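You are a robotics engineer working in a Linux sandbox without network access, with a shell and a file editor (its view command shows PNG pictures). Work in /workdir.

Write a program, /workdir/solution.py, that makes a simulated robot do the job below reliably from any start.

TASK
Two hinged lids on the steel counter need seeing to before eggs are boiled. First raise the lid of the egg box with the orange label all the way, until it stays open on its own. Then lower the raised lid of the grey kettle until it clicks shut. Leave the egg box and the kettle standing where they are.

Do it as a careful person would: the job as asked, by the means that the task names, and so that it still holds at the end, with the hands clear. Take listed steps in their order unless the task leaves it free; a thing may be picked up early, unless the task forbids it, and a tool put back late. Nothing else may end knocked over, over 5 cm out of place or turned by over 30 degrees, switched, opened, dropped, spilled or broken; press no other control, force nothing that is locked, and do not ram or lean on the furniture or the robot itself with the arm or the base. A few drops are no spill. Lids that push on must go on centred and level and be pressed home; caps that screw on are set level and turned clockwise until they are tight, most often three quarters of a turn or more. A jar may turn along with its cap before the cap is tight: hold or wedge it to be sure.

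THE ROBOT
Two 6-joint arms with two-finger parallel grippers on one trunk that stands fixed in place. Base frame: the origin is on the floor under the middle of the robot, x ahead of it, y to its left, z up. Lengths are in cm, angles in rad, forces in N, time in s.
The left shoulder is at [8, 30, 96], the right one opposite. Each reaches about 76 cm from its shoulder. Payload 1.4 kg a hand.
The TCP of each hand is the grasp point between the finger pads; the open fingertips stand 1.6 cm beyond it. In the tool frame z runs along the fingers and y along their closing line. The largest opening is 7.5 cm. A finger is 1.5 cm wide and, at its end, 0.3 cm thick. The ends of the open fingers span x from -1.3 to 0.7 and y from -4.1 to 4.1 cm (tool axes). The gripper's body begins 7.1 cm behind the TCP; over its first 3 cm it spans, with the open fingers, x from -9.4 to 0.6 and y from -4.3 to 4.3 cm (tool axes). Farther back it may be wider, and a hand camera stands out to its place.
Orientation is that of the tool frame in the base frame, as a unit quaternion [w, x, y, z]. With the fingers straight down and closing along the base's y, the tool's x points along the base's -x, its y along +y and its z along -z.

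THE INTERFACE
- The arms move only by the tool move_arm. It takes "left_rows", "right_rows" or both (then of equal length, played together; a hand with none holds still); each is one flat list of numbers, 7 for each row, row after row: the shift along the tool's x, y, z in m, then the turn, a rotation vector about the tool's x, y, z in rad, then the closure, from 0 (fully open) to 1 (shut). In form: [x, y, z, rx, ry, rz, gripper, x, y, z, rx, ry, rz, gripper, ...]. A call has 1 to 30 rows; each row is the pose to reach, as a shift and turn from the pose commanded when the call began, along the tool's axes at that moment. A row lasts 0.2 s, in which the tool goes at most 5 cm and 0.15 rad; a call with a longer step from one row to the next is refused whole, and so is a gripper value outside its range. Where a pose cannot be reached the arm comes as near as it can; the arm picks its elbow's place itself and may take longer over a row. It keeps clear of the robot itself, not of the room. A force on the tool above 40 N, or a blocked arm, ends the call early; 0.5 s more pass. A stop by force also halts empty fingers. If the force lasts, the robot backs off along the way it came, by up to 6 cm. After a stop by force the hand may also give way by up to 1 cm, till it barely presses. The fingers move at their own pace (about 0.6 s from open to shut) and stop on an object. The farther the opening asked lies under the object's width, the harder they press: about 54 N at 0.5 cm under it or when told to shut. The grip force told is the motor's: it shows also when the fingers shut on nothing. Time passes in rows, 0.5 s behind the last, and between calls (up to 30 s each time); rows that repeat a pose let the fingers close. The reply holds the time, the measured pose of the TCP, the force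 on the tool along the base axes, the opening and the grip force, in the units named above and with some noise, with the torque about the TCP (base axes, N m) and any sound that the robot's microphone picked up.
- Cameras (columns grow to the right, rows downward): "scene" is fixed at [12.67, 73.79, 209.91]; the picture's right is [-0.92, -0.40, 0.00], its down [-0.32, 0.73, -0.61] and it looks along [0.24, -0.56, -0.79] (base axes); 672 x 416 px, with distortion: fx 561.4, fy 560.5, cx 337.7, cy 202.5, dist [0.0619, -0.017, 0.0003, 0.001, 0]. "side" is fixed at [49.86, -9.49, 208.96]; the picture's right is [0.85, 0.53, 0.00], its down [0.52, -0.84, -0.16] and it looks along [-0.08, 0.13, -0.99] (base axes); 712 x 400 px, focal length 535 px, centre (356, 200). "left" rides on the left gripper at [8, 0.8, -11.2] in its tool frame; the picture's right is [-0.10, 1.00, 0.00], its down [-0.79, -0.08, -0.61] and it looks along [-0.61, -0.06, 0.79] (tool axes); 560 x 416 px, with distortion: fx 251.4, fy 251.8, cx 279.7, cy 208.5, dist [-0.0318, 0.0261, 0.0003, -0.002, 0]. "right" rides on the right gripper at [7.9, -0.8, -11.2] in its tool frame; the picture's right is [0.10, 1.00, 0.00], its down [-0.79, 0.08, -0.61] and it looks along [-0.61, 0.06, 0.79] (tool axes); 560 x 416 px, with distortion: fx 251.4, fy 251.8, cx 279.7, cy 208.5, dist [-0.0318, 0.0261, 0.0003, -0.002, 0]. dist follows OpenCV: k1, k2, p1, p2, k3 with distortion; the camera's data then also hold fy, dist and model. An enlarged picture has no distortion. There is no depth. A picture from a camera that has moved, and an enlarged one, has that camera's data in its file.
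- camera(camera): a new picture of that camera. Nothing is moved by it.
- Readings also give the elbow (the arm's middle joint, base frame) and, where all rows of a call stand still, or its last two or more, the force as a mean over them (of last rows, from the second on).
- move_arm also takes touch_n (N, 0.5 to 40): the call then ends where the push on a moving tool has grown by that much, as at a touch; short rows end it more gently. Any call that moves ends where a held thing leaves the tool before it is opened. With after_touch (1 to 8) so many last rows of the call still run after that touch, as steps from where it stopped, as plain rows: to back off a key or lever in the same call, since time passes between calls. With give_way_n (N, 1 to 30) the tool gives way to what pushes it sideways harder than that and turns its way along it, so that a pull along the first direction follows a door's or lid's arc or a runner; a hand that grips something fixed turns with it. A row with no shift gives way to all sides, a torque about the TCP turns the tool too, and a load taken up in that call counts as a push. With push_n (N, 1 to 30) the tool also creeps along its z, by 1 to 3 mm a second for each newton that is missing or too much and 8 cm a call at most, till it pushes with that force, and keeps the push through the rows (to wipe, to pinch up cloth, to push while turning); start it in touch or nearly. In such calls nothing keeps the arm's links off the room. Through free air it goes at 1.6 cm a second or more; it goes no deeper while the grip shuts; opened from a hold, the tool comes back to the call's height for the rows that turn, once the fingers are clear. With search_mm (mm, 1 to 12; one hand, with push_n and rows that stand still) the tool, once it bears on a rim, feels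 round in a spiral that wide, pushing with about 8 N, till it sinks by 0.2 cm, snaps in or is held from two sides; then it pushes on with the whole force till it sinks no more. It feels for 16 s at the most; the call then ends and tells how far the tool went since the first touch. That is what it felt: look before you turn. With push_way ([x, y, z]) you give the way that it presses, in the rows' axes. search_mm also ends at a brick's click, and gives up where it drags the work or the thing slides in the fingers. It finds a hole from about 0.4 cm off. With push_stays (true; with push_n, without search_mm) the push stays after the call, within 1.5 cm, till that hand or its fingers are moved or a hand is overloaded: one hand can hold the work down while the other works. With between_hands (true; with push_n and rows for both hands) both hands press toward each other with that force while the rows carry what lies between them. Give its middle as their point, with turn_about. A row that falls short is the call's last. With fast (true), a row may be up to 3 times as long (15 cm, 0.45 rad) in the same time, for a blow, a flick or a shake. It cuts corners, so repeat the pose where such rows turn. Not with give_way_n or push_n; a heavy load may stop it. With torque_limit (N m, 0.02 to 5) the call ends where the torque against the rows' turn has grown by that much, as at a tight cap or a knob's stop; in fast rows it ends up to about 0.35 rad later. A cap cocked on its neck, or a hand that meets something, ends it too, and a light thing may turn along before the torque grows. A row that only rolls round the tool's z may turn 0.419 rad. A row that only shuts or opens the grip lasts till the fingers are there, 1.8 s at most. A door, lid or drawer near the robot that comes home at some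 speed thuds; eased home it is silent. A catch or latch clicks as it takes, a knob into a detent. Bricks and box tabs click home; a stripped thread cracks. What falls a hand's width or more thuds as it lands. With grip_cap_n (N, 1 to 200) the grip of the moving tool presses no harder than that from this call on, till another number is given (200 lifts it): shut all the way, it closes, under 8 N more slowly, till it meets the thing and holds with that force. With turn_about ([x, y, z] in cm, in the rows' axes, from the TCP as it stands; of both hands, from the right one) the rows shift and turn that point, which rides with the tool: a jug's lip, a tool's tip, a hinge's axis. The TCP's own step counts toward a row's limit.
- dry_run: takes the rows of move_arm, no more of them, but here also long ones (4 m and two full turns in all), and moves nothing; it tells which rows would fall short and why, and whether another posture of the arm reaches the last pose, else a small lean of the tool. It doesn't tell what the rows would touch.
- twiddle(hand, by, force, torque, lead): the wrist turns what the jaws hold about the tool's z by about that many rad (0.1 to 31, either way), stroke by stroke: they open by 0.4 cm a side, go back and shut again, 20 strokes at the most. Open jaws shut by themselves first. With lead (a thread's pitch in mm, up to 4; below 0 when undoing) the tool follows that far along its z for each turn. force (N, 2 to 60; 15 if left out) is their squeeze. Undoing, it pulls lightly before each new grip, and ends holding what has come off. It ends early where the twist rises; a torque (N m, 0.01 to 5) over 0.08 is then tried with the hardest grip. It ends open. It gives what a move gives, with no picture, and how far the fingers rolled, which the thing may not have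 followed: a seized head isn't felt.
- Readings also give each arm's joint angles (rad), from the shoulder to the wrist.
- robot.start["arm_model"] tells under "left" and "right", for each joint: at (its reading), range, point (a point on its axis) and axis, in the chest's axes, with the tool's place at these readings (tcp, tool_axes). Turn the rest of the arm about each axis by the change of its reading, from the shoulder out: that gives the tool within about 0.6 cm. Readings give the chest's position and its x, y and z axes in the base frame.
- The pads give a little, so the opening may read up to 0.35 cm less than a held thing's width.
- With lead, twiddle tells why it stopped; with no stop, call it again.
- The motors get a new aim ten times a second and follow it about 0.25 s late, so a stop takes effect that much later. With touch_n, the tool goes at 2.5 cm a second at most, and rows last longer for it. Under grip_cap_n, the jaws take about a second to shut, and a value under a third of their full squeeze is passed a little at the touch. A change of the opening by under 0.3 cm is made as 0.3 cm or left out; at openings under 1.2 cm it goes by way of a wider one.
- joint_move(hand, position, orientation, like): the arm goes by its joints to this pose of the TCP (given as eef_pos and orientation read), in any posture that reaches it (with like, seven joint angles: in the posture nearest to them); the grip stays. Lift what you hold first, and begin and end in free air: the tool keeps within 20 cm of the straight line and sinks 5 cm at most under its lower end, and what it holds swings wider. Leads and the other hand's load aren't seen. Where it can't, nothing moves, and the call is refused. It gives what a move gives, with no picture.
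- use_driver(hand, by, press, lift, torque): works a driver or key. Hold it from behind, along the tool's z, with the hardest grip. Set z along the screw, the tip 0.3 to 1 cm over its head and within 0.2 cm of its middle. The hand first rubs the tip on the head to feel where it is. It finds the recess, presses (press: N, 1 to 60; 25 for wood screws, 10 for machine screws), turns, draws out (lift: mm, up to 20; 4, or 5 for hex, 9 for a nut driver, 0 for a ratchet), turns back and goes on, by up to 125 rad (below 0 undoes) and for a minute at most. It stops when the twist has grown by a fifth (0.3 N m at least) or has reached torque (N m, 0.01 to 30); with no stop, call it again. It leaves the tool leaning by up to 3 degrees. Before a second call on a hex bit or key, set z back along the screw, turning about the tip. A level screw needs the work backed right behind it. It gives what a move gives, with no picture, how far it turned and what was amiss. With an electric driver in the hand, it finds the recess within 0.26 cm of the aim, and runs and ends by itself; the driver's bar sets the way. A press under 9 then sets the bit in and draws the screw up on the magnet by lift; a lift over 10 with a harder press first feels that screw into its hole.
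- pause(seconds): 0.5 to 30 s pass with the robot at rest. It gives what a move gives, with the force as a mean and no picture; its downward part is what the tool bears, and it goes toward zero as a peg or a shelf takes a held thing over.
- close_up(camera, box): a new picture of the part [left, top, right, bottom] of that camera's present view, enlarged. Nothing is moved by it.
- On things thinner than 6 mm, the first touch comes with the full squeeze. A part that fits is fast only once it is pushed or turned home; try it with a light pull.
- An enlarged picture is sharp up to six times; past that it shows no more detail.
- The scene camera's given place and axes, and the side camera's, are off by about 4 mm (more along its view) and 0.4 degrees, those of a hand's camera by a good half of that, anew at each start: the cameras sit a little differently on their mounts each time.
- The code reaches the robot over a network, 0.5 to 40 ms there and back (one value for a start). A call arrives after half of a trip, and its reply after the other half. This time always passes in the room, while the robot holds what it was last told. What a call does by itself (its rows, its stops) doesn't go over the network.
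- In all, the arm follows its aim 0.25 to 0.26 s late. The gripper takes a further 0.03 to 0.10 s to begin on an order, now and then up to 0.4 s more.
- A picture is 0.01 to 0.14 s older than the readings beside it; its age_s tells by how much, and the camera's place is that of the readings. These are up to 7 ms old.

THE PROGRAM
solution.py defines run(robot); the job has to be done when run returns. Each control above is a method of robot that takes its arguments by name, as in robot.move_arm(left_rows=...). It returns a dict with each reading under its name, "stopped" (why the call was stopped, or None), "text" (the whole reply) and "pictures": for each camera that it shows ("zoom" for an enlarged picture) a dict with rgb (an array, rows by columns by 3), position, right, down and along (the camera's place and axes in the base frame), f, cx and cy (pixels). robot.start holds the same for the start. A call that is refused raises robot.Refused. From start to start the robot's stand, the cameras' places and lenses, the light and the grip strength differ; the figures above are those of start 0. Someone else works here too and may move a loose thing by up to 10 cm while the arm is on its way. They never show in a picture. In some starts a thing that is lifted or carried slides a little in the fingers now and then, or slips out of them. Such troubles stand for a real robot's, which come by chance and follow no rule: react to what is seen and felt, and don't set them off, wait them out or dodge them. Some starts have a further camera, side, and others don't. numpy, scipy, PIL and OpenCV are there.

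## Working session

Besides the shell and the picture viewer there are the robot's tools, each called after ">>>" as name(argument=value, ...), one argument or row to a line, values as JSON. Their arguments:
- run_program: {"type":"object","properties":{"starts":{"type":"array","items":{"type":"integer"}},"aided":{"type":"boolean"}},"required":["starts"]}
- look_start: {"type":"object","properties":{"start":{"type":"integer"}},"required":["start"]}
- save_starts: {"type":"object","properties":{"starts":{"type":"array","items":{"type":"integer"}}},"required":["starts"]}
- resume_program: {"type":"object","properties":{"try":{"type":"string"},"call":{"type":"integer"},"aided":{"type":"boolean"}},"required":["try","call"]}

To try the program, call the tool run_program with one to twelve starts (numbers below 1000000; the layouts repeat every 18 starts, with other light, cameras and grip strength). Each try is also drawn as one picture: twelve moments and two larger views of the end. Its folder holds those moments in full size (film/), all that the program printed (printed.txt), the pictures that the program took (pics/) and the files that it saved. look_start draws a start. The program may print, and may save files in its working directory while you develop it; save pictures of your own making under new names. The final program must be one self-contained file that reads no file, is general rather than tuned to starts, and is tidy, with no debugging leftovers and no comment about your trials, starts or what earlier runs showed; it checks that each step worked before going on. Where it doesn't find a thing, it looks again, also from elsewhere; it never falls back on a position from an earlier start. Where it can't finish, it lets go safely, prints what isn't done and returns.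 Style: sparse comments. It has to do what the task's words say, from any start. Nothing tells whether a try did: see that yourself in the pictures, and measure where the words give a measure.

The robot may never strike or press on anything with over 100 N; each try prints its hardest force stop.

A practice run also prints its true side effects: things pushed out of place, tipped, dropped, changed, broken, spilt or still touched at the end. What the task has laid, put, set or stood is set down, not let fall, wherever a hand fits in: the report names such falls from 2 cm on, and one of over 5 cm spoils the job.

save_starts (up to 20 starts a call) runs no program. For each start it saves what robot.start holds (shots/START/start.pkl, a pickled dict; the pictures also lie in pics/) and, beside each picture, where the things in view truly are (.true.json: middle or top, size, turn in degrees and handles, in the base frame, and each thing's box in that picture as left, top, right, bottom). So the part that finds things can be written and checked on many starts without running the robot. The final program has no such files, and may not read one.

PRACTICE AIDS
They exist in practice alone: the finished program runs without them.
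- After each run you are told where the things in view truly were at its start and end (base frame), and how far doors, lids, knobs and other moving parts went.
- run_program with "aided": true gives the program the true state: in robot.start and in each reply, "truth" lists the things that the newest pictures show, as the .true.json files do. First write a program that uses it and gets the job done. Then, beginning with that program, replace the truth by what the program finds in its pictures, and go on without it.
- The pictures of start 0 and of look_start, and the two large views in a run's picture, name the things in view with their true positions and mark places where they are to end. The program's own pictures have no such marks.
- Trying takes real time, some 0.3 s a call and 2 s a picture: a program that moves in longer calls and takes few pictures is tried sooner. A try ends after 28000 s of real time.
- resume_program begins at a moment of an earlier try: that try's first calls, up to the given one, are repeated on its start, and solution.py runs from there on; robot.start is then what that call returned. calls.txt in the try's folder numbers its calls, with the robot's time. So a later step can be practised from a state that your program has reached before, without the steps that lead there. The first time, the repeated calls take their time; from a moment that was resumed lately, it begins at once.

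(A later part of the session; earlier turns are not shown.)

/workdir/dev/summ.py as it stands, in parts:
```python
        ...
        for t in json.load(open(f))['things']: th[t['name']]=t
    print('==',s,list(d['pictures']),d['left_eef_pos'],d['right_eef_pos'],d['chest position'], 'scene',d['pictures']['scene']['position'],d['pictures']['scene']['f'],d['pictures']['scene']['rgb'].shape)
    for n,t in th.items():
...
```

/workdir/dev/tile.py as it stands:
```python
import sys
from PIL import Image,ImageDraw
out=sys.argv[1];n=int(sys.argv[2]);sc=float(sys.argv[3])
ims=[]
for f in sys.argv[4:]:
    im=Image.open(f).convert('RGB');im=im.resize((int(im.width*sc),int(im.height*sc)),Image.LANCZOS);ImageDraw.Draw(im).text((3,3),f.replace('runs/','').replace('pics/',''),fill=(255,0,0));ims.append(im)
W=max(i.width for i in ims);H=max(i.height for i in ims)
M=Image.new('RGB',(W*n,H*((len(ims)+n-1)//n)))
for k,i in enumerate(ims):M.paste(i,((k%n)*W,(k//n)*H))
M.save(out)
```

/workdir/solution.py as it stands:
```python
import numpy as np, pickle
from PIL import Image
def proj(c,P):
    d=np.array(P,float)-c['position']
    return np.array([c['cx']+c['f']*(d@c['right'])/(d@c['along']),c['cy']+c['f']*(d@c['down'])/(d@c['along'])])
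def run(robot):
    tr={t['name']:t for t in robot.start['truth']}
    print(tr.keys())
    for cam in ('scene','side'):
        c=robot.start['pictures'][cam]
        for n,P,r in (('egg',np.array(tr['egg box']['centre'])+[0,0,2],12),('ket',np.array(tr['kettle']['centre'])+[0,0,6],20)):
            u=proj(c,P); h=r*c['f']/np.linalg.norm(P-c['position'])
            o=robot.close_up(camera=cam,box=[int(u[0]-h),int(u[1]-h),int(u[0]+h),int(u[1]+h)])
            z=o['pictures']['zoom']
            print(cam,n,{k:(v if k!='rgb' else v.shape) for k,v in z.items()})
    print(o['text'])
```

View /workdir/dev/m0.png

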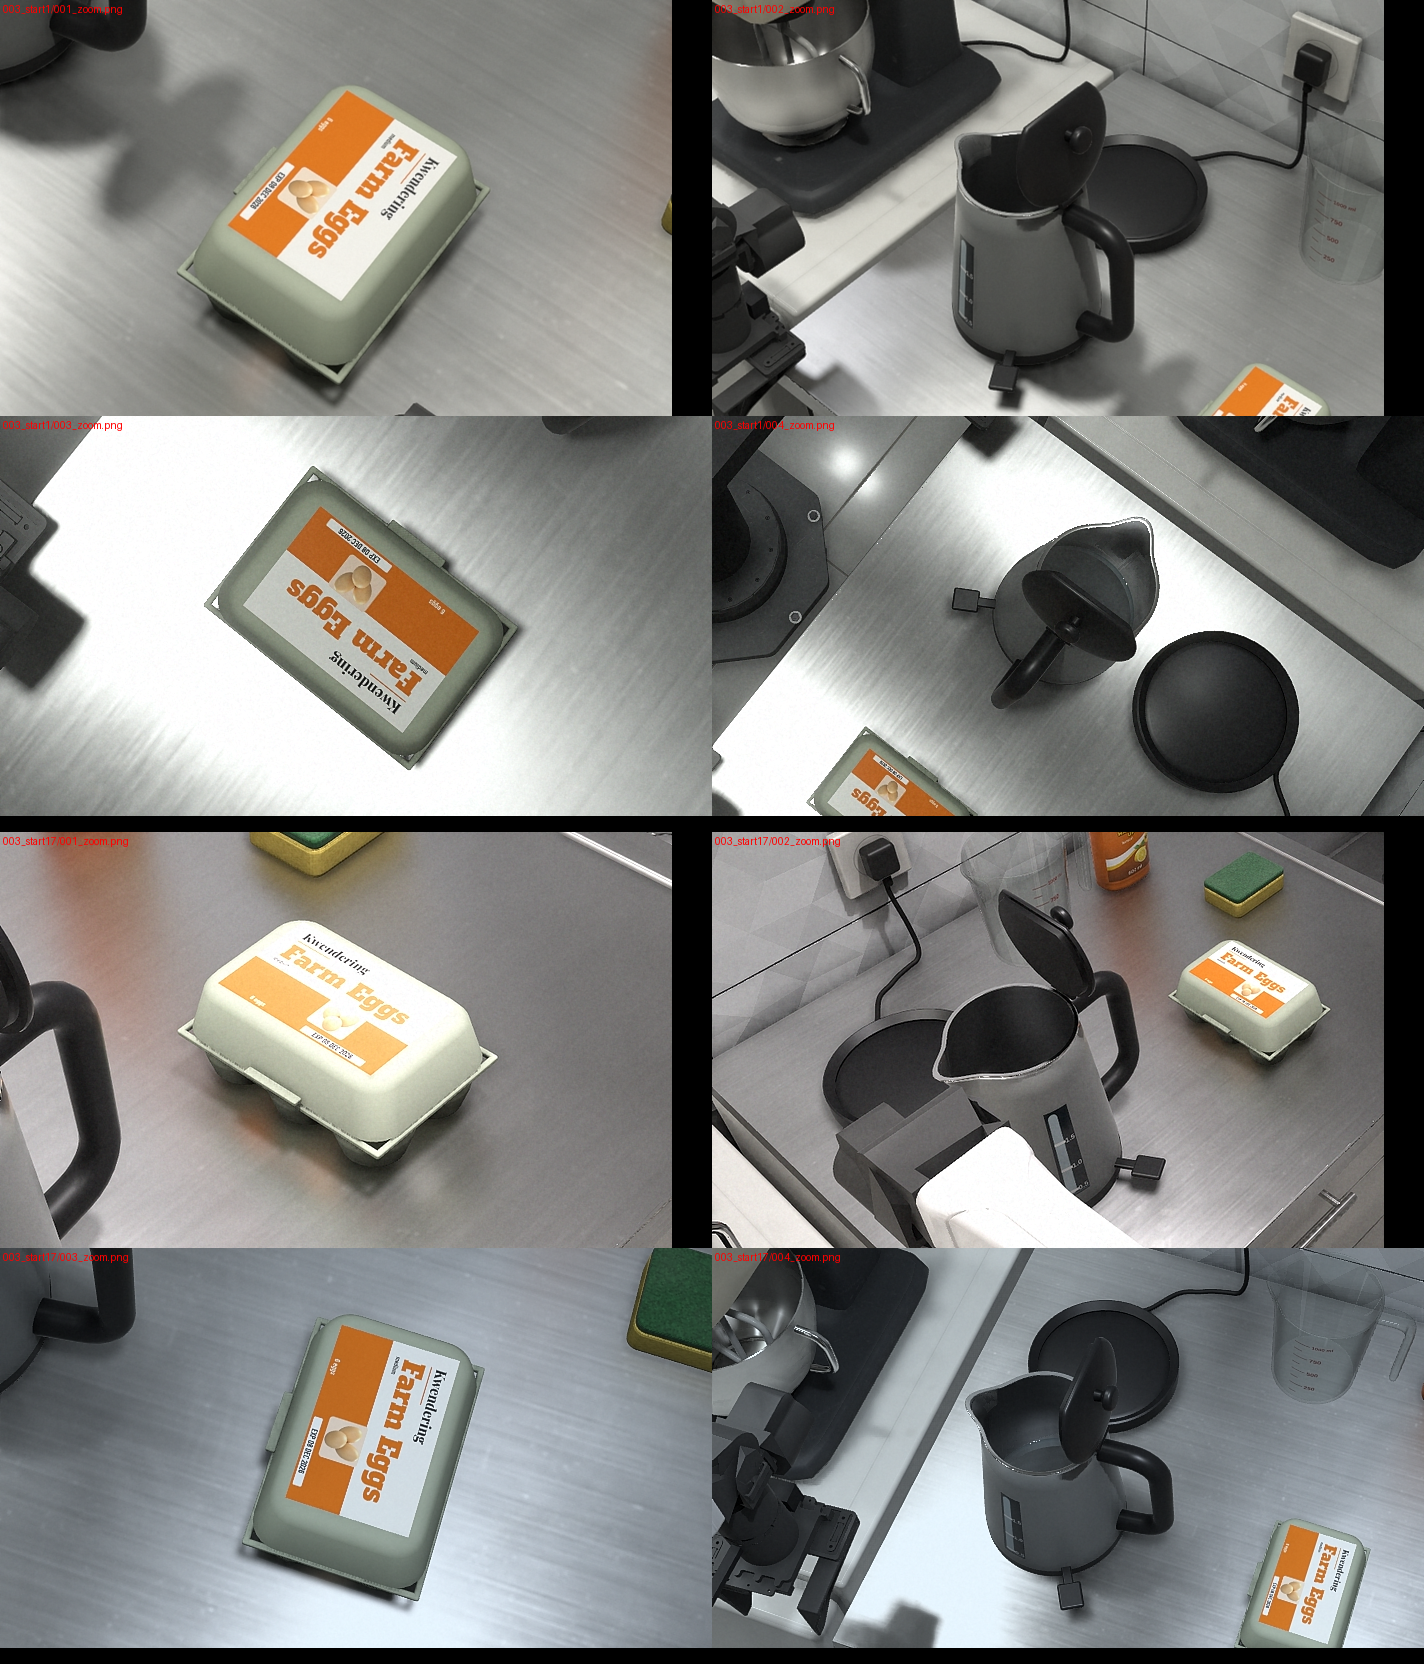

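```bash
cd /workdir; cat > dev/u.py <<'E'
import numpy as np, json, cv2, pickle
from PIL import Image, ImageDraw
def load(f):
    f=f.replace('.png','')
    c=json.load(open(f+'.json'))
    for k in('position','right','down','along','dist'):
        if k in c: c[k]=np.array(c[k],float)
    c['rgb']=np.array(Image.open(f+'.png').convert('RGB'))
    return c
def proj(c,P):
    d=np.asarray(P,float)-c['position']
    z=d@c['along'];x=d@c['right']/z;y=d@c['down']/z
    if c.get('dist') is not None:
        k1,k2,p1,p2,k3=c['dist'];r=x*x+y*y;g=1+r*(k1+r*(k2+r*k3))
        x,y=x*g+2*p1*x*y+p2*(r+2*x*x),y*g+p1*(r+2*y*y)+2*p2*x*y
    return np.stack([c['cx']+c['f']*x,c['cy']+c.get('fy',c['f'])*y],-1)
def ortho(c,cx,cy,z,hw,hh,s):
    X,Y=np.meshgrid(np.arange(-hw,hw,1/s),np.arange(-hh,hh,1/s))
    P=np.stack([cx-X,cy+Y,z+0*X],-1)
    u=proj(c,P).astype(np.float32)
    return cv2.remap(c['rgb'],u[...,0],u[...,1],cv2.INTER_CUBIC)
E
python3 - <<'E'
import sys;sys.path.insert(0,'/workdir/dev')
from u import *
c=load('/workdir/runs/003_start1/pics/003_zoom')
ims=[]
for z in (99.3,94.5):
    im=Image.fromarray(ortho(c,58,-17,z,9,7.5,40));d=ImageDraw.Draw(im)
    for i in range(19): d.line([(i*40,0),(i*40,600)],fill=(0,120,255) if i!=9 else (255,0,0))
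    for i in range(15): d.line([(0,i*40+20),(720,i*40+20)],fill=(0,120,255) if i!=7 else (255,0,0))
    ims.append(np.array(im))
Image.fromarray(np.hstack(ims)).save('/workdir/dev/m0.png')
E
```

```text
(no output)
```

View /workdir/dev/m0.png

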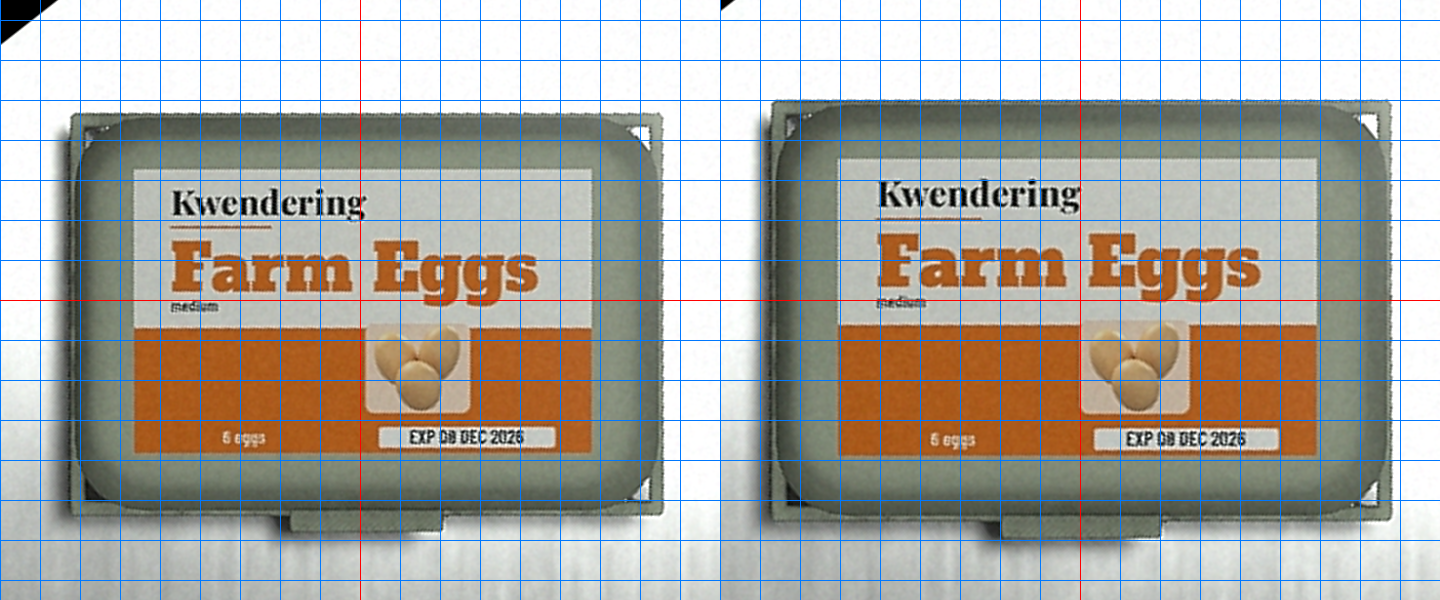

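```bash
cd /workdir; cat > dev/kin.py <<'E'
import numpy as np
from scipy.spatial.transform import Rotation as Rot
from scipy.optimize import least_squares

def unit(v):
    v=np.asarray(v,float); return v/np.linalg.norm(v)
def rot(v): return Rot.from_rotvec(v).as_matrix()
def rotvec(R): return Rot.from_matrix(R).as_rotvec()
def q2m(q): return Rot.from_quat([q[1],q[2],q[3],q[0]]).as_matrix()
def m2q(R):
    x,y,z,w=Rot.from_matrix(R).as_quat(); return [float(w),float(x),float(y),float(z)]
def aim(yaw,dip,roll):
    """degrees; roll 0: camera below"""
    y,d,r=np.radians([yaw,dip,roll])
    z=np.array([np.cos(d)*np.cos(y),np.cos(d)*np.sin(y),-np.sin(d)])
    s=np.array([-np.sin(y),np.cos(y),0])
    return np.column_stack([np.cross(s,z),s,z])@rot([0,0,r])
class Kin:
    def __init__(s,start,side):
        m=start['arm_model'][side]
        s.use=[0,1,3,4,5,6]
        o=np.array(start['chest position']);A=np.array(start['chest axes']).T
        s.at=np.array(m['at'])[s.use]; s.rng=np.array(m['range'])[s.use]
        s.pt=np.array(m['point'])[s.use]@A.T+o; s.ax=np.array([unit(a) for a in np.array(m['axis'])[s.use]@A.T])
        s.tcp=A@np.array(m['tcp'])+o; s.R0=Rot.from_matrix(A@np.array(m['tool_axes']).T).as_matrix()
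    def fk(s,q,full=False):
        R=np.eye(3);t=np.zeros(3);P=[];A=[]
        for a,p,d in zip(s.ax,s.pt,q-s.at):
            P.append(R@p+t);A.append(R@a)
            K=np.array([[0,-a[2],a[1]],[a[2],0,-a[0]],[-a[1],a[0],0]])
            Q=np.eye(3)+np.sin(d)*K+(1-np.cos(d))*K@K
            t=t+R@(p-Q@p);R=R@Q
        if full: return R@s.tcp+t,R@s.R0,np.array(P),np.array(A)
        return R@s.tcp+t,R@s.R0
    def ik(s,p,R,q0=None):
        q=np.array(s.at if q0 is None else q0,float)
        for i in range(80):
            pp,RR,P,A=s.fk(q,True)
            e=np.r_[p-pp,20*rotvec(R@RR.T)]
            if np.linalg.norm(e)<0.02:break
            J=np.vstack([np.cross(A,pp-P).T,20*A.T])
            d=np.linalg.solve(J.T@J+2*np.eye(6),J.T@e)
            q=np.clip(q+d*min(1,0.4/np.abs(d).max()),s.rng[:,0],s.rng[:,1])
        return q,np.linalg.norm(e)
E
python3 - <<'E'
import sys;sys.path.insert(0,'/workdir/dev')
from kin import *
import pickle
np.set_printoptions(precision=2,suppress=True,linewidth=150)
st=pickle.load(open('/workdir/shots/0/start.pkl','rb'))
for side in('left','right'):
    k=Kin(st,side)
    for tab in([53,-1.4,94.5],[58,-11.4,94.5]):
        for yaw,dip,roll in[(-45,15,90),(-45,15,-90),(-15,15,90),(-15,15,-90),(0,25,-90),(-30,40,0)]:
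            R=aim(yaw,dip,roll);q,e=k.ik(np.array(tab),R)
            P=k.fk(q,True)[2]
            print(side,tab,(yaw,dip,roll),q,round(e,2),'J4',P[3],'J5',P[4],'x',R[:,0])
E
```

```text
left [53, -1.4, 94.5] (-45, 15, 90) [ 0.62  0.52  2.09 -0.78  1.41 -1.61] 0.01 J4 [ 32.7   10.99 100.74] J5 [ 39.37   6.25 102.61] x [ 0.71  0.71 -0.  ]
left [53, -1.4, 94.5] (-45, 15, -90) [ 0.41  0.59  1.97 -0.71  1.21  1.47] 0.0 J4 [ 38.23  15.91 100.84] J5 [ 45.75  12.63 102.6 ] x [-0.71 -0.71 -0.  ]
left [53, -1.4, 94.5] (-15, 15, 90) [ 0.8   0.63  1.89 -0.64  2.09 -1.42] 0.0 J4 [ 31.44   3.59 101.01] J5 [ 37.16  -2.35 102.57] x [ 0.26  0.97 -0.  ]
left [53, -1.4, 94.5] (-15, 15, -90) [ 0.61  0.52  2.09 -0.76  1.91  1.67] 0.0 J4 [ 32.8   11.11 100.83] J5 [ 39.51   6.39 102.6 ] x [-0.26 -0.97 -0.  ]
left [53, -1.4, 94.5] (0, 25, -90) [ 0.7   0.49  1.9  -0.28  2.2   1.91] 0.0 J4 [ 33.1    7.08 105.38] J5 [ 39.5    1.68 104.89] x [-0. -1. -0.]
left [53, -1.4, 94.5] (-30, 40, 0) [0.6  0.57 1.44 0.26 1.63 0.05] 0.0 J4 [ 39.75   6.77 113.32] J5 [ 46.51   2.12 111.58] x [-0.56  0.32 -0.77]
left [58, -11.4, 94.5] (-45, 15, 90) [ 0.72  0.83  1.53 -0.53  1.51 -1.59] 0.0 J4 [ 38.16   1.58 100.72] J5 [ 44.29  -3.83 102.62] x [ 0.71  0.71 -0.  ]
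left [58, -11.4, 94.5] (-45, 15, -90) [ 0.55  0.87  1.45 -0.48  1.34  1.51] 0.0 J4 [ 43.67   6.81 100.76] J5 [ 50.65   2.52 102.61] x [-0.71 -0.71 -0.  ]
left [58, -11.4, 94.5] (-15, 15, 90) [ 0.87  0.99  1.2  -0.31  2.15 -1.39] 0.0 J4 [ 36.78  -6.14 101.09] J5 [ 42.14 -12.43 102.56] x [ 0.26  0.97 -0.  ]
left [58, -11.4, 94.5] (-15, 15, -90) [ 0.72  0.82  1.53 -0.49  2.01  1.7 ] 0.0 J4 [ 38.29   1.69 100.91] J5 [ 44.47  -3.73 102.58] x [-0.26 -0.97 -0.  ]
left [58, -11.4, 94.5] (0, 25, -90) [0.79 0.86 1.26 0.04 2.27 1.97] 0.0 J4 [ 38.56  -2.62 105.59] J5 [ 44.46  -8.53 104.82] x [-0. -1. -0.]
left [58, -11.4, 94.5] (-30, 40, 0) [0.7  1.23 0.24 0.79 1.7  0.11] 0.27 J4 [ 44.83  -2.59 113.14] J5 [ 51.12  -7.87 111.43] x [-0.56  0.32 -0.77]
right [53, -1.4, 94.5] (-45, 15, 90) [0.83 0.89 1.09 1.25 2.89 2.06] 24.31 J4 [ 37.9    5.08 108.07] J5 [ 40.07   7.46 100.32] x [ 0.71  0.71 -0.  ]
right [53, -1.4, 94.5] (-45, 15, -90) [ 0.84  1.48  0.03  1.45  2.89 -0.15] 3.38 J4 [ 41.09   8.99 105.51] J5 [44.54 12.83 98.9 ] x [-0.71 -0.71 -0.  ]
right [53, -1.4, 94.5] (-15, 15, 90) [ 0.75  0.55  1.96 -0.47  2.53  1.97] 0.0 J4 [ 31.54  -6.   102.15] J5 [ 37.65  -0.26 102.32] x [ 0.26  0.97 -0.  ]
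right [53, -1.4, 94.5] (-15, 15, -90) [ 0.85  0.79  1.51 -0.19  2.62 -1.09] 0.0 J4 [ 34.43   2.26 102.62] J5 [ 39.97   8.54 102.19] x [-0.26 -0.97 -0.  ]
right [53, -1.4, 94.5] (0, 25, -90) [ 0.8   0.63  1.67 -0.13  2.28 -1.16] 0.02 J4 [ 33.64  -1.42 105.64] J5 [ 39.45   4.58 104.8 ] x [-0. -1. -0.]
right [53, -1.4, 94.5] (-30, 40, 0) [0.72 0.95 0.7  1.12 2.38 1.08] 0.01 J4 [ 42.4    1.8  115.45] J5 [ 47.18   5.98 109.97] x [-0.56  0.32 -0.77]
right [58, -11.4, 94.5] (-45, 15, 90) [0.62 0.7  1.58 0.28 2.83 2.06] 9.74 J4 [ 39.87  -5.99 105.03] J5 [ 45.89  -1.72 101.05] x [ 0.71  0.71 -0.  ]
right [58, -11.4, 94.5] (-45, 15, -90) [ 0.65  1.17  0.69  0.81  2.85 -0.49] 0.0 J4 [ 47.05   1.03 105.38] J5 [ 52.55   5.18 100.61] x [-0.71 -0.71 -0.  ]
right [58, -11.4, 94.5] (-15, 15, 90) [ 0.48  0.51  2.07 -0.67  2.28  1.8 ] 0.0 J4 [ 35.19 -14.71 101.33] J5 [ 42.55 -10.85 102.51] x [ 0.26  0.97 -0.  ]
right [58, -11.4, 94.5] (-15, 15, -90) [ 0.62  0.7   1.73 -0.46  2.41 -1.27] 0.02 J4 [ 38.07  -6.97 101.67] J5 [ 44.86  -2.1  102.44] x [-0.26 -0.97 -0.  ]
right [58, -11.4, 94.5] (0, 25, -90) [ 0.56  0.55  1.83 -0.3   2.07 -1.31] 0.0 J4 [ 37.42 -10.42 105.09] J5 [ 44.54  -5.99 104.99] x [-0. -1. -0.]
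right [58, -11.4, 94.5] (-30, 40, 0) [0.5  0.76 1.06 0.76 2.28 0.81] 0.01 J4 [ 45.97  -8.31 114.83] J5 [ 52.36  -4.84 110.64] x [-0.56  0.32 -0.77]
```

```bash
cd /workdir; cat > dev/lib.py <<'E'
import pickle
from PIL import Image
np.set_printoptions(precision=2,suppress=True,linewidth=170)
def proj(c,P):
    d=np.array(P,float)-c['position']
    return np.array([c['cx']+c['f']*(d@c['right'])/(d@c['along']),c['cy']+c['f']*(d@c['down'])/(d@c['along'])])
class Arm:
    def __init__(s,robot,side):
        s.r=robot;s.side=side;s.k=Kin(robot.start,side);s.last=robot.start
        s.p=s.pos();s.R=s.ori();s.g=0.0
    def pos(s): return np.array(s.last[s.side+'_eef_pos'])
    def ori(s): return q2m(s.last[s.side+'_orientation'])
    def f(s): return np.array(s.last[s.side+'_contact_force'])
    def rep(s,tag=''):
        print(tag,'t',s.last['time_s'],'cmd',s.p,'err',s.pos()-s.p,'rot',np.degrees(rotvec(s.ori()@s.R.T)),'F',s.f(),s.last['stopped'],[l for l in s.last['text'].split('\n') if 'sound' in l or 'hear' in l])
    def path(s,poses,g=None,step=3,**kw):
        if g is not None:s.g=g
        rows=[];p0,R0=s.p,s.R
        for p,R in poses:
            v=rotvec(R0.T@R);n=int(max(1,np.ceil(np.linalg.norm(p-p0)/step),np.ceil(np.linalg.norm(v)/0.12)))
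            for i in range(1,n+1): rows.append((p0+(p-p0)*i/n,R0@rot(v*i/n)))
            p0,R0=p,R
        while rows:
            ch,rows=rows[:30],rows[30:]
            fl=[]
            for p,R in ch: fl+=[*(s.R.T@(p-s.p)/100),*rotvec(s.R.T@R),s.g]
            s.last=s.r.move_arm(**{s.side+'_rows':[float(x) for x in fl]},**kw)
            s.p,s.R=ch[-1]
            if s.last['stopped']:
                print('STOP',s.last['stopped']);s.p=s.pos();s.R=s.ori();break
        return s.last
    def go(s,p,R=None,**kw): return s.path([(np.array(p,float),s.R if R is None else R)],**kw)
    def jm(s,p,R):
        s.last=s.r.joint_move(hand=s.side,position=[float(x) for x in p],orientation=m2q(R));s.p=np.array(p,float);s.R=R
def zoom(robot,cam,P,r):
    c=robot.start['pictures'][cam];H,W=c['rgb'].shape[:2]
    u=proj(c,P);h=r*c['f']/np.linalg.norm(P-c['position'])
    return robot.close_up(camera=cam,box=[int(max(0,u[0]-h)),int(max(0,u[1]-h)),int(min(W,u[0]+h)),int(min(H,u[1]+h))])
def truth(o): return {t['name']:t for t in o['truth']}
E
cat > dev/e1.py <<'E'
def run(robot):
    tr=truth(robot.start);B=np.array(tr['egg box']['centre']);B[2]=91
    a=Arm(robot,'left')
    a.go(a.p+[0,0,110-a.p[2]]);print(a.last['text']);print(a.last.keys(),a.last['pictures'].keys())
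    print(robot.dry_run(left_rows=[0,0,0,0,0,0,0])['text'])
    R=aim(-30,15,-90)
    a.jm(B+[-10,10,18],R);a.rep('jm');print(a.last['text'])
    a.go(B+[-4,8,15]);a.rep('go')
    for cam in('scene','side'): zoom(robot,cam,a.p-8*a.R[:,2],16)
    robot.camera(camera='left')
    R=aim(-30,15,90)
    a.go(a.p,R);a.rep('go')
    for cam in('scene','side'): zoom(robot,cam,a.p-8*a.R[:,2],16)
    robot.camera(camera='left')
E
cat dev/kin.py dev/lib.py dev/e1.py > solution.py
```

```text
(no output)
```

>>> run_program(
  starts=[1],
  aided=true,
)

```text
start 1: the program ran to its end; ended at 10 s after 11 calls; force stops 0; side effects: eggs lid was not taken as far as it goes; picture: runs/004_start1/film.png
truly, at the start (base frame, cm): egg box lid middle [58.0, -17.0, 96.9], turned to -0.0 degrees (shut 0.0, open 150.0); kettle lid middle [60.1, 6.7, 116.6], turned to 81.8 degrees (shut 0.0, open 82.0); egg box middle [58.0, -17.0, 92.7], turned -180.0 degrees; kettle switch middle [50.3, 6.5, 93.2], turned to 0.0 degrees (shut 0.0, open 14.0); kettle middle [60.0, 8.9, 100.8], turned -90.0 degrees; mixer bowl middle [64.0, 50.2, 101.2], turned -90.0 degrees; stand mixer beater middle [64.0, 52.0, 102.7], turned to 0.0 degrees (shut 0.0, open 180.0); top sink unit drawer middle [62.5, -2.0, 78.7], slid to 0.0 (shut 0.0, open 47.5); sponge middle [75.0, -35.0, 92.6]
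truly, at the end (base frame, cm): egg box lid middle [58.0, -17.0, 96.9], turned to -0.0 degrees (shut 0.0, open 150.0); kettle lid middle [60.1, 6.7, 116.6], turned to 81.8 degrees (shut 0.0, open 82.0); egg box middle [58.0, -17.0, 92.7], turned -180.0 degrees; kettle switch middle [50.3, 6.5, 93.2], turned to 0.0 degrees (shut 0.0, open 14.0); kettle middle [60.0, 8.9, 100.8], turned -90.0 degrees; top sink unit drawer middle [62.5, -2.0, 78.7], slid to 0.0 (shut 0.0, open 47.5); measuring jug middle [88.5, -11.5, 98.2], turned -90.0 degrees; sponge middle [75.0, -35.0, 92.6]; kettle base middle [80.0, 13.8, 92.1], turned -90.0 degrees; washing-up liquid middle [90.0, -27.0, 102.1], turned -90.0 degrees; lid middle [90.0, -27.0, 112.4], turned -90.0 degrees; second sink unit drawer middle [62.5, -2.0, 64.1], slid to 0.0 (shut 0.0, open 47.5); kettle base plug middle [98.4, 2.0, 106.0], turned -90.0 degrees; kettle base cord middle [94.9, 5.3, 94.1]
truly, parts that move: egg box lid turns from 0 (shut) to 150 (open) degrees: -0 at the start, -0 to -0 on the way, -0 at the end; kettle lid turns from 0 (shut) to 82 (open) degrees: 81.8 at the start, 81.8 to 81.8 on the way, 81.8 at the end; kettle switch turns from 0 (shut) to 14 (open) degrees: 0 at the start, 0 to 0 on the way, 0 at the end; stand mixer beater turns from 0 (shut) to 180 (open) degrees: 0 at the start, 0 to 0 on the way, 0 at the end; top sink unit drawer slides from 0 (shut) to 475 (open) mm: 0 at the start, 0 to 0 on the way, 0 at the end; second sink unit drawer slides from 0 (shut) to 475 (open) mm: 0 at the start, 0 to 0 on the way, 0 at the end
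9.66, 103.34]
left_orientation: [0.002, 0.005, 1.0, -0.002]
left_contact_force: [-4.7, -0.8, -4.0]
left_wrist_torque: [-0.03, -0.05, 0.04]
left_grip_width: 7.49
left_grasp_force: 0.2
left_joint angles: [0.01, 0.077, 0.0, 1.532, 1.527, 1.567, 0.0]
left_elbow: [10.0, 30.0, 122.29]
left hand out of reach, approached as far as the arm can: row 6 (row 6: joint 4 at its end (1 is at the shoulder); short by 1.2 cm and 0.0 rad)
right_eef_pos: [30.59, -30.05, 88.45]
right_orientation: [0.001, 0.0, 1.0, 0.004]
right_contact_force: [-0.4, -0.4, 0.4]
right_wrist_torque: [0.0, -0.01, -0.01]
right_grip_width: 7.49
right_grasp_force: 0.1
right_joint angles: [-0.005, 0.14, 0.0, 2.065, 0.935, 1.564, -0.007]
right_elbow: [11.69, -30.01, 122.11]
left joints allow a turn about the tool's z of: [2.094, -2.094]
chest position: [-0.01, 0.01, 96.01]
chest axes: [[1.0, 0.0, 0.0], [0.0, 1.0, 0.0], [0.0, 0.0, 1.0]]
dict_keys(['stopped', 'text', 'time_s', 'left_eef_pos', 'left_orientation', 'left_contact_force', 'left_wrist_torque', 'left_grip_width', 'left_grasp_force', 'left_joint angles', 'left_elbow', 'left hand out of reach, approached as far as the arm can', 'right_eef_pos', 'right_orientation', 'right_contact_force', 'right_wrist_torque', 'right_grip_width', 'right_grasp_force', 'right_joint angles', 'right_elbow', "left joints allow a turn about the tool's z of", 'chest position', 'chest axes', 'truth', 'pictures']) dict_keys([])
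every row is in reach
jm t 3.1 cmd [ 48.  -7. 109.] err [-0.06  0.06  0.93] rot [-0.36 -0.86 -0.27] F [-2.6  2.   1.3] None []
time_s: 3.1
left_eef_pos: [47.94, -6.94, 109.93]
left_orientation: [0.307, -0.392, 0.684, -0.533]
left_contact_force: [-2.6, 2.0, 1.3]
left_wrist_torque: [-0.05, -0.02, -0.07]
left_grip_width: 7.49
left_grasp_force: 0.2
left_joint angles: [0.691, 0.213, 0.0, 1.838, -0.23, 1.73, 1.607]
left_elbow: [11.81, 25.18, 121.8]
right_eef_pos: [30.59, -30.07, 88.45]
right_orientation: [0.001, 0.0, 1.0, 0.004]
right_contact_force: [-0.4, -0.2, -0.9]
right_wrist_torque: [0.02, 0.04, 0.02]
right_grip_width: 7.49
right_grasp_force: 0.1
right_joint angles: [-0.005, 0.14, 0.0, 2.065, 0.935, 1.564, -0.007]
right_elbow: [11.69, -30.01, 122.11]
chest position: [-0.01, 0.01, 96.01]
chest axes: [[1.0, 0.0, 0.0], [0.0, 1.0, 0.0], [0.0, 0.0, 1.0]]
go t 4.2 cmd [ 54.  -9. 106.] err [-0.48  0.02  0.08] rot [0.04 0.33 0.32] F [-6.1  4.2 -1. ] None []
go t 10.2 cmd [ 54.  -9. 106.] err [0.08 0.2  0.8 ] rot [-0.75 -0.47  0.09] F [ 1.3 -1.8  1.8] None []
```

```bash
cd /workdir; ls runs/004_start1/pics/; python3 dev/tile.py dev/m0.png 2 1 runs/004_start1/pics/00[1-9]*.png runs/004_start1/pics/01*.png
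```

```text
000_left.json
000_left.png
000_right.json
000_right.png
000_scene.json
000_scene.png
000_side.json
000_side.png
005_zoom.json
005_zoom.png
006_zoom.json
006_zoom.png
007_left.json
007_left.png
010_zoom.json
010_zoom.png
011_zoom.json
011_zoom.png
012_left.json
012_left.png
```

View /workdir/dev/m0.png

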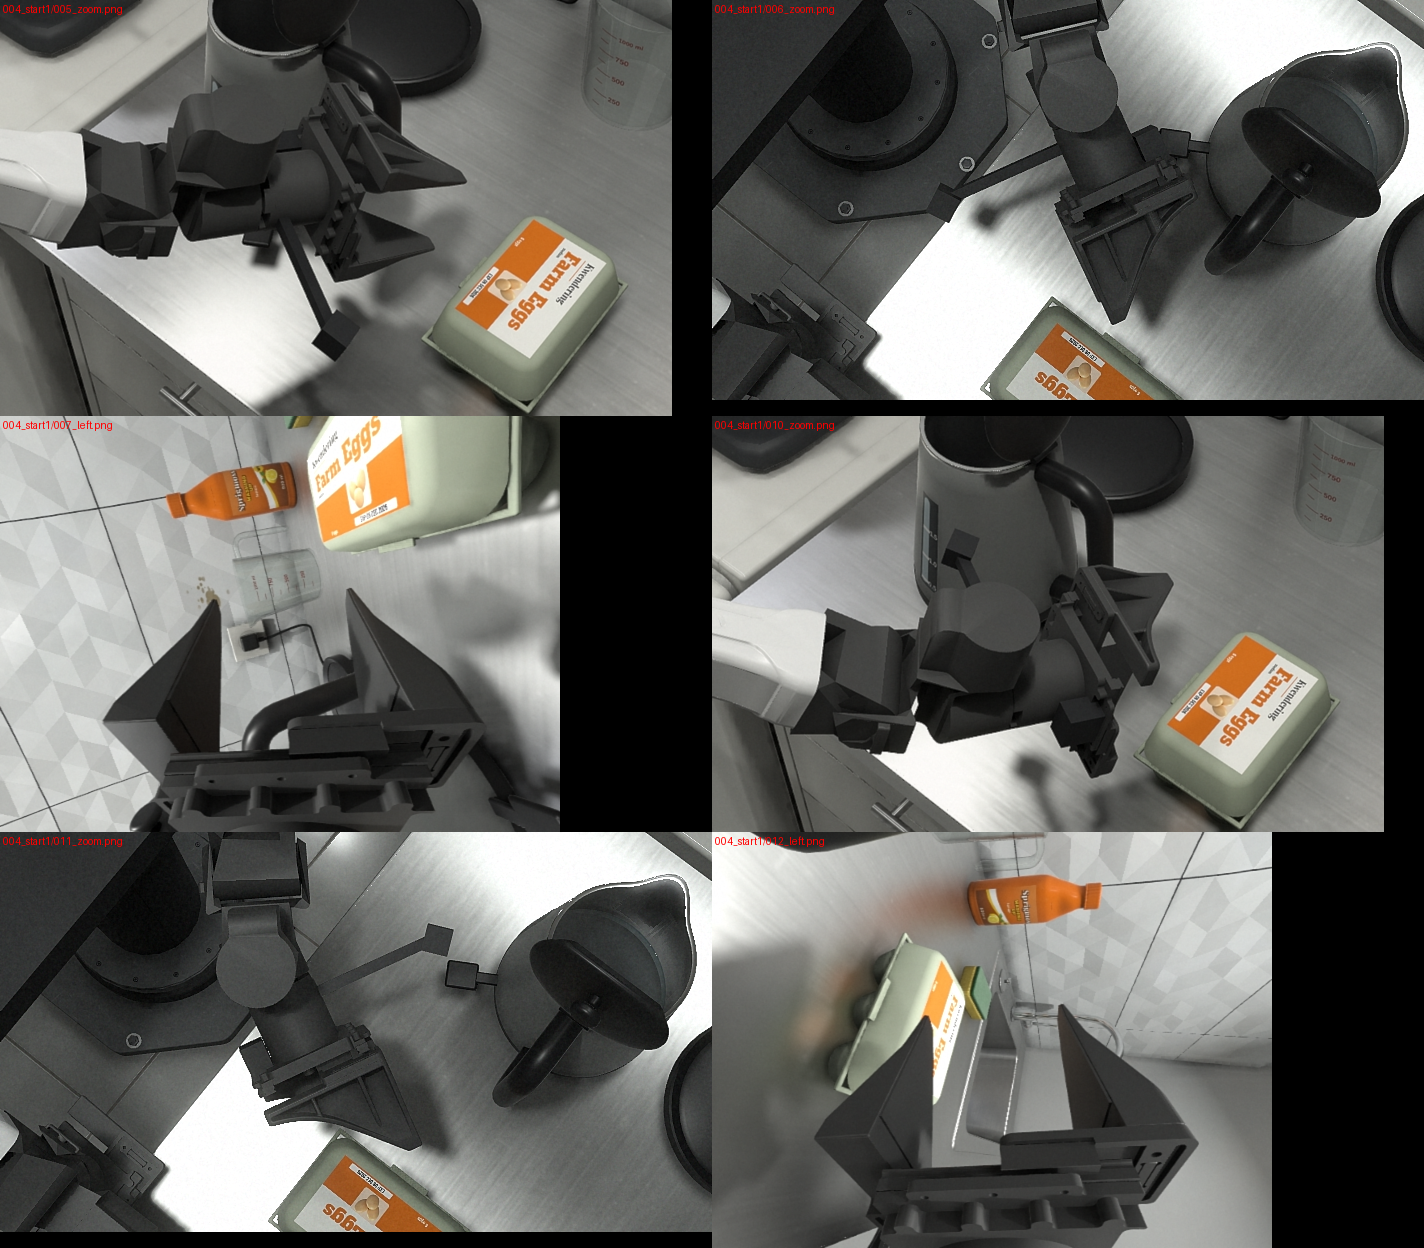

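```bash
cd /workdir; cat > dev/e2.py <<'E'
TIP=np.array([0.7,3.75,1.6])
def settle(a,p,R,n=4,tag=''):
    a.go(p+(a.p-a.pos())*0,R)
    for i in range(n):
        e=p-a.pos();w=rotvec(R@a.ori().T)
        if np.linalg.norm(e)<0.08:break
        a.go(a.p+0.8*e,rot(0.5*w)@a.R)
        print('   ',tag,'e',p-a.pos(),'cmd off',a.p-p)
def run(robot):
    tr=truth(robot.start);B=np.array(tr['egg box']['centre']);B[2]=91
    a=Arm(robot,'left')
    a.go(a.p+[0,0,103-a.p[2]])
    R=aim(0,25,-90)
    T=lambda v:B+v-R@TIP
    a.jm(T([-8,7,16]),R);a.rep('jm')
    robot.camera(camera='left')
    for v in([-4,7,12],[-1,7,7],[-1,6.6,2.6]):
        settle(a,T(v),R);a.rep(str(v))
        robot.camera(camera='left')
    for cam in('scene','side'): zoom(robot,cam,B+[-2,5,4],11)
    robot.close_up(camera='left',box=[170,130,390,290])
E
cat dev/kin.py dev/lib.py dev/e2.py > solution.py
```

```text
(no output)
```

>>> run_program(
  starts=[16],
  aided=true,
)

```text
start 16: the program crashed; ended at 1 s after 2 calls; force stops 0; side effects: eggs lid was not taken as far as it goes; picture: runs/005_start16/film.png
truly, at the start (base frame, cm): egg box lid middle [53.0, -17.0, 96.9], turned to -0.0 degrees (shut 0.0, open 150.0); kettle lid middle [55.1, 6.7, 116.6], turned to 81.8 degrees (shut 0.0, open 82.0); kettle switch middle [45.3, 6.5, 93.2], turned to 0.0 degrees (shut 0.0, open 14.0); kettle middle [55.0, 8.9, 100.8], turned -90.0 degrees; mixer bowl middle [59.0, 50.2, 101.2], turned -90.0 degrees; stand mixer beater middle [59.0, 52.0, 102.7], turned to 0.0 degrees (shut 0.0, open 180.0); egg box middle [53.0, -17.0, 92.7], turned -180.0 degrees; stand mixer head middle [67.1, 52.0, 118.2], turned to -0.0 degrees (shut 0.0, open 50.0)
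truly, at the end (base frame, cm): egg box lid middle [53.0, -17.0, 96.9], turned to -0.0 degrees (shut 0.0, open 150.0); kettle lid middle [55.1, 6.7, 116.6], turned to 81.8 degrees (shut 0.0, open 82.0); kettle switch middle [45.3, 6.5, 93.2], turned to 0.0 degrees (shut 0.0, open 14.0); kettle middle [55.0, 8.9, 100.8], turned -90.0 degrees; mixer bowl middle [59.0, 50.2, 101.2], turned -90.0 degrees; stand mixer beater middle [59.0, 52.0, 102.7], turned to 0.0 degrees (shut 0.0, open 180.0); egg box middle [53.0, -17.0, 92.7], turned -180.0 degrees; stand mixer head middle [67.1, 52.0, 118.2], turned to -0.0 degrees (shut 0.0, open 50.0)
truly, parts that move: egg box lid turns from 0 (shut) to 150 (open) degrees: -0 at the start, -0 to -0 on the way, -0 at the end; kettle lid turns from 0 (shut) to 82 (open) degrees: 81.8 at the start, 81.8 to 81.8 on the way, 81.8 at the end; kettle switch turns from 0 (shut) to 14 (open) degrees: 0 at the start, 0 to 0 on the way, 0 at the end; stand mixer beater turns from 0 (shut) to 180 (open) degrees: 0 at the start, 0 to 0 on the way, 0 at the end; stand mixer head turns from 0 (shut) to 50 (open) degrees: -0 at the start, -0 to -0 on the way, -0 at the end
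Traceback (most recent call last):
  File "solution.py", line 98, in run
    a.jm(T([-8,7,16]),R);a.rep('jm')
    ~~~~^^^^^^^^^^^^^^^^
  File "solution.py", line 78, in jm
    s.last=s.r.joint_move(hand=s.side,position=[float(x) for x in p],orientation=m2q(R));s.p=np.array(p,float);s.R=R
           ~~~~~~~~~~~~~~^^^^^^^^^^^^^^^^^^^^^^^^^^^^^^^^^^^^^^^^^^^^^^^^^^^^^^^^^^^^^^^
Refused: it found no way there; nothing moved
```

```bash
cd /workdir; cat >> dev/lib.py <<'E'
def joints(a): return np.array(a.last[a.side+'_joint angles'])[a.k.use]
def jpath(a,qs,**kw):
    q0=joints(a);P=[]
    for q in qs:
        n=int(np.ceil(np.abs(q-q0).max()/0.08))
        P+=[a.k.fk(q0+(q-q0)*i/n) for i in range(1,n+1)];q0=q
    a.path(P,**kw)
def transit(a,p,R):
    q,e=a.k.ik(p,R,np.array([0.7,0.4,1.8,0,2,1.5]));print('ik',q,e)
    q0=joints(a)
    v1=np.array([q0[0],-0.45,2.0,1.2,1.57,0]);v2=np.array([q[0],-0.45,2.0,1.2,1.57,0]);v3=np.r_[q[0],-0.4,2.2,0.2,q[4],q[5]]
    jpath(a,[v1,v2,v3,q]);a.go(p,R)
E
python3 - <<'E'
import sys;sys.path.insert(0,'/workdir/dev')
from kin import *
import pickle
np.set_printoptions(precision=1,suppress=True,linewidth=150)
st=pickle.load(open('/workdir/shots/1/start.pkl','rb'))
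k=Kin(st,'left');print(k.at)
for q in([0,-0.45,2.0,1.2,1.57,0],[0.8,-0.45,2.0,1.2,1.57,0],[0.8,-0.4,2.2,0.2,2.2,1.9]):
    p,R,P,A=k.fk(np.array(q),True);print(p,R[:,2],P[2:5].ravel())
E
sed -i 's/    a.go(a.p+\[0,0,103-a.p\[2\]\])//; s/a.jm(T(\[-8,7,16\]),R)/transit(a,T([-8,7,16]),R)/' dev/e2.py; cat dev/kin.py dev/lib.py dev/e2.py > solution.py
```

```text
[ 0.   0.1  2.1  0.9  1.6 -0. ]
[ 26.   30.  102.4] [ 0.4 -0.  -0.9] [ -3.5  30.  119.8  20.9  30.  126.3  27.3  30.  121. ]
[ 19.9  15.7 102.4] [ 0.3 -0.3 -0.9] [ -0.6  36.8 119.8  16.4  19.3 126.3  20.9  14.7 121. ]
[ 37.6   6.7 112.2] [ 0.9 -0.1 -0.3] [  0.2  35.9 120.3  17.8  17.9 120.6  23.6  11.8 121.1]
```

>>> run_program(
  starts=[16],
  aided=true,
)

```text
start 16: the program ran to its end; ended at 23 s after 22 calls; force stops 0; side effects: eggs lid was not taken as far as it goes; picture: runs/006_start16/film.png
truly, at the start (base frame, cm): egg box lid middle [53.0, -17.0, 96.9], turned to -0.0 degrees (shut 0.0, open 150.0); kettle lid middle [55.1, 6.7, 116.6], turned to 81.8 degrees (shut 0.0, open 82.0); kettle switch middle [45.3, 6.5, 93.2], turned to 0.0 degrees (shut 0.0, open 14.0); kettle middle [55.0, 8.9, 100.8], turned -90.0 degrees; mixer bowl middle [59.0, 50.2, 101.2], turned -90.0 degrees; stand mixer beater middle [59.0, 52.0, 102.7], turned to 0.0 degrees (shut 0.0, open 180.0); egg box middle [53.0, -17.0, 92.7], turned -180.0 degrees; stand mixer head middle [67.1, 52.0, 118.2], turned to -0.0 degrees (shut 0.0, open 50.0)
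truly, at the end (base frame, cm): egg box lid middle [53.0, -17.0, 96.9], turned to -0.0 degrees (shut 0.0, open 150.0); kettle lid middle [55.1, 6.7, 116.6], turned to 81.8 degrees (shut 0.0, open 82.0); egg box middle [53.0, -17.0, 92.7], turned -180.0 degrees; kettle switch middle [45.3, 6.5, 93.2], turned to 0.0 degrees (shut 0.0, open 14.0); kettle middle [55.0, 8.9, 100.8], turned -90.0 degrees; top sink unit drawer middle [57.5, -2.0, 78.7], slid to 0.0 (shut 0.0, open 47.5); sponge middle [70.0, -35.0, 92.6]; measuring jug middle [83.5, -11.5, 98.2], turned -90.0 degrees; kettle base middle [75.0, 13.8, 92.1], turned -90.0 degrees; second sink unit drawer middle [57.5, -2.0, 64.1], slid to 0.0 (shut 0.0, open 47.5); washing-up liquid middle [85.0, -27.0, 102.1], turned -90.0 degrees; lid middle [85.0, -27.0, 112.4], turned -90.0 degrees; kettle base cord middle [89.9, 5.3, 94.1]; kettle base plug middle [93.4, 2.0, 106.0], turned -90.0 degrees
truly, parts that move: egg box lid turns from 0 (shut) to 150 (open) degrees: -0 at the start, -0 to -0 on the way, -0 at the end; kettle lid turns from 0 (shut) to 82 (open) degrees: 81.8 at the start, 81.8 to 81.8 on the way, 81.8 at the end; kettle switch turns from 0 (shut) to 14 (open) degrees: 0 at the start, 0 to 0 on the way, 0 at the end; stand mixer beater turns from 0 (shut) to 180 (open) degrees: 0 at the start, 0 to 0 on the way, 0 at the end; stand mixer head turns from 0 (shut) to 50 (open) degrees: -0 at the start, -0 to -0 on the way, -0 at the end; top sink unit drawer slides from 0 (shut) to 475 (open) mm: 0 at the start, 0 to 0 on the way, 0 at the end; second sink unit drawer slides from 0 (shut) to 475 (open) mm: 0 at the start, 0 to 0 on the way, 0 at the end
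ik [0.97 0.37 1.35 0.53 2.41 2.06] 1.2405803625974803
jm t 13.3 cmd [ 45.13  -9.3  111.07] err [-0.13  0.1   0.07] rot [ 2.5  -0.69 -1.67] F [-2.6  5.  -2.2] None []
     e [-0.07 -0.13  0.45] cmd off [ 0.04 -0.3  -0.38]
     e [-0.06  0.05  0.01] cmd off [-0.01 -0.4  -0.02]
[-4, 7, 12] t 15.7 cmd [ 49.13  -9.7  107.06] err [0.06 0.35 0.  ] rot [ 2.55 -0.42 -1.59] F [-3.5  6.8 -1.6] None []
     e [-0.06 -0.17 -0.03] cmd off [-0.02 -0.26 -0.46]
     e [ 0.02 -0.15  0.31] cmd off [-0.06 -0.39 -0.48]
     e [-0.06  0.08  0.15] cmd off [-0.04 -0.51 -0.23]
     e [-0.11  0.1  -0.03] cmd off [-0.09 -0.45 -0.1 ]
[-1, 7, 7] t 19.5 cmd [ 52.05  -9.75 101.97] err [0.19 0.35 0.13] rot [ 2.53 -0.74 -1.84] F [-0.4  0.7  1.2] None []
     e [-0.07 -0.25  0.32] cmd off [-0.02 -0.35 -0.43]
     e [ 0.07 -0.07  0.13] cmd off [-0.07 -0.55 -0.17]
     e [ 0.03 -0.01 -0.01] cmd off [-0.01 -0.61 -0.06]
[-1, 6.6, 2.6] t 22.7 cmd [ 52.12 -10.31  97.61] err [-0.02  0.62  0.07] rot [ 2.58 -0.5  -1.71] F [-5.   7.3 -1.1] None []
```

```bash
cd /workdir; python3 dev/tile.py dev/m0.png 2 1 $(ls runs/006_start16/pics/*.png | grep -v 000_ | tail -6)
```

```text
(no output)
```

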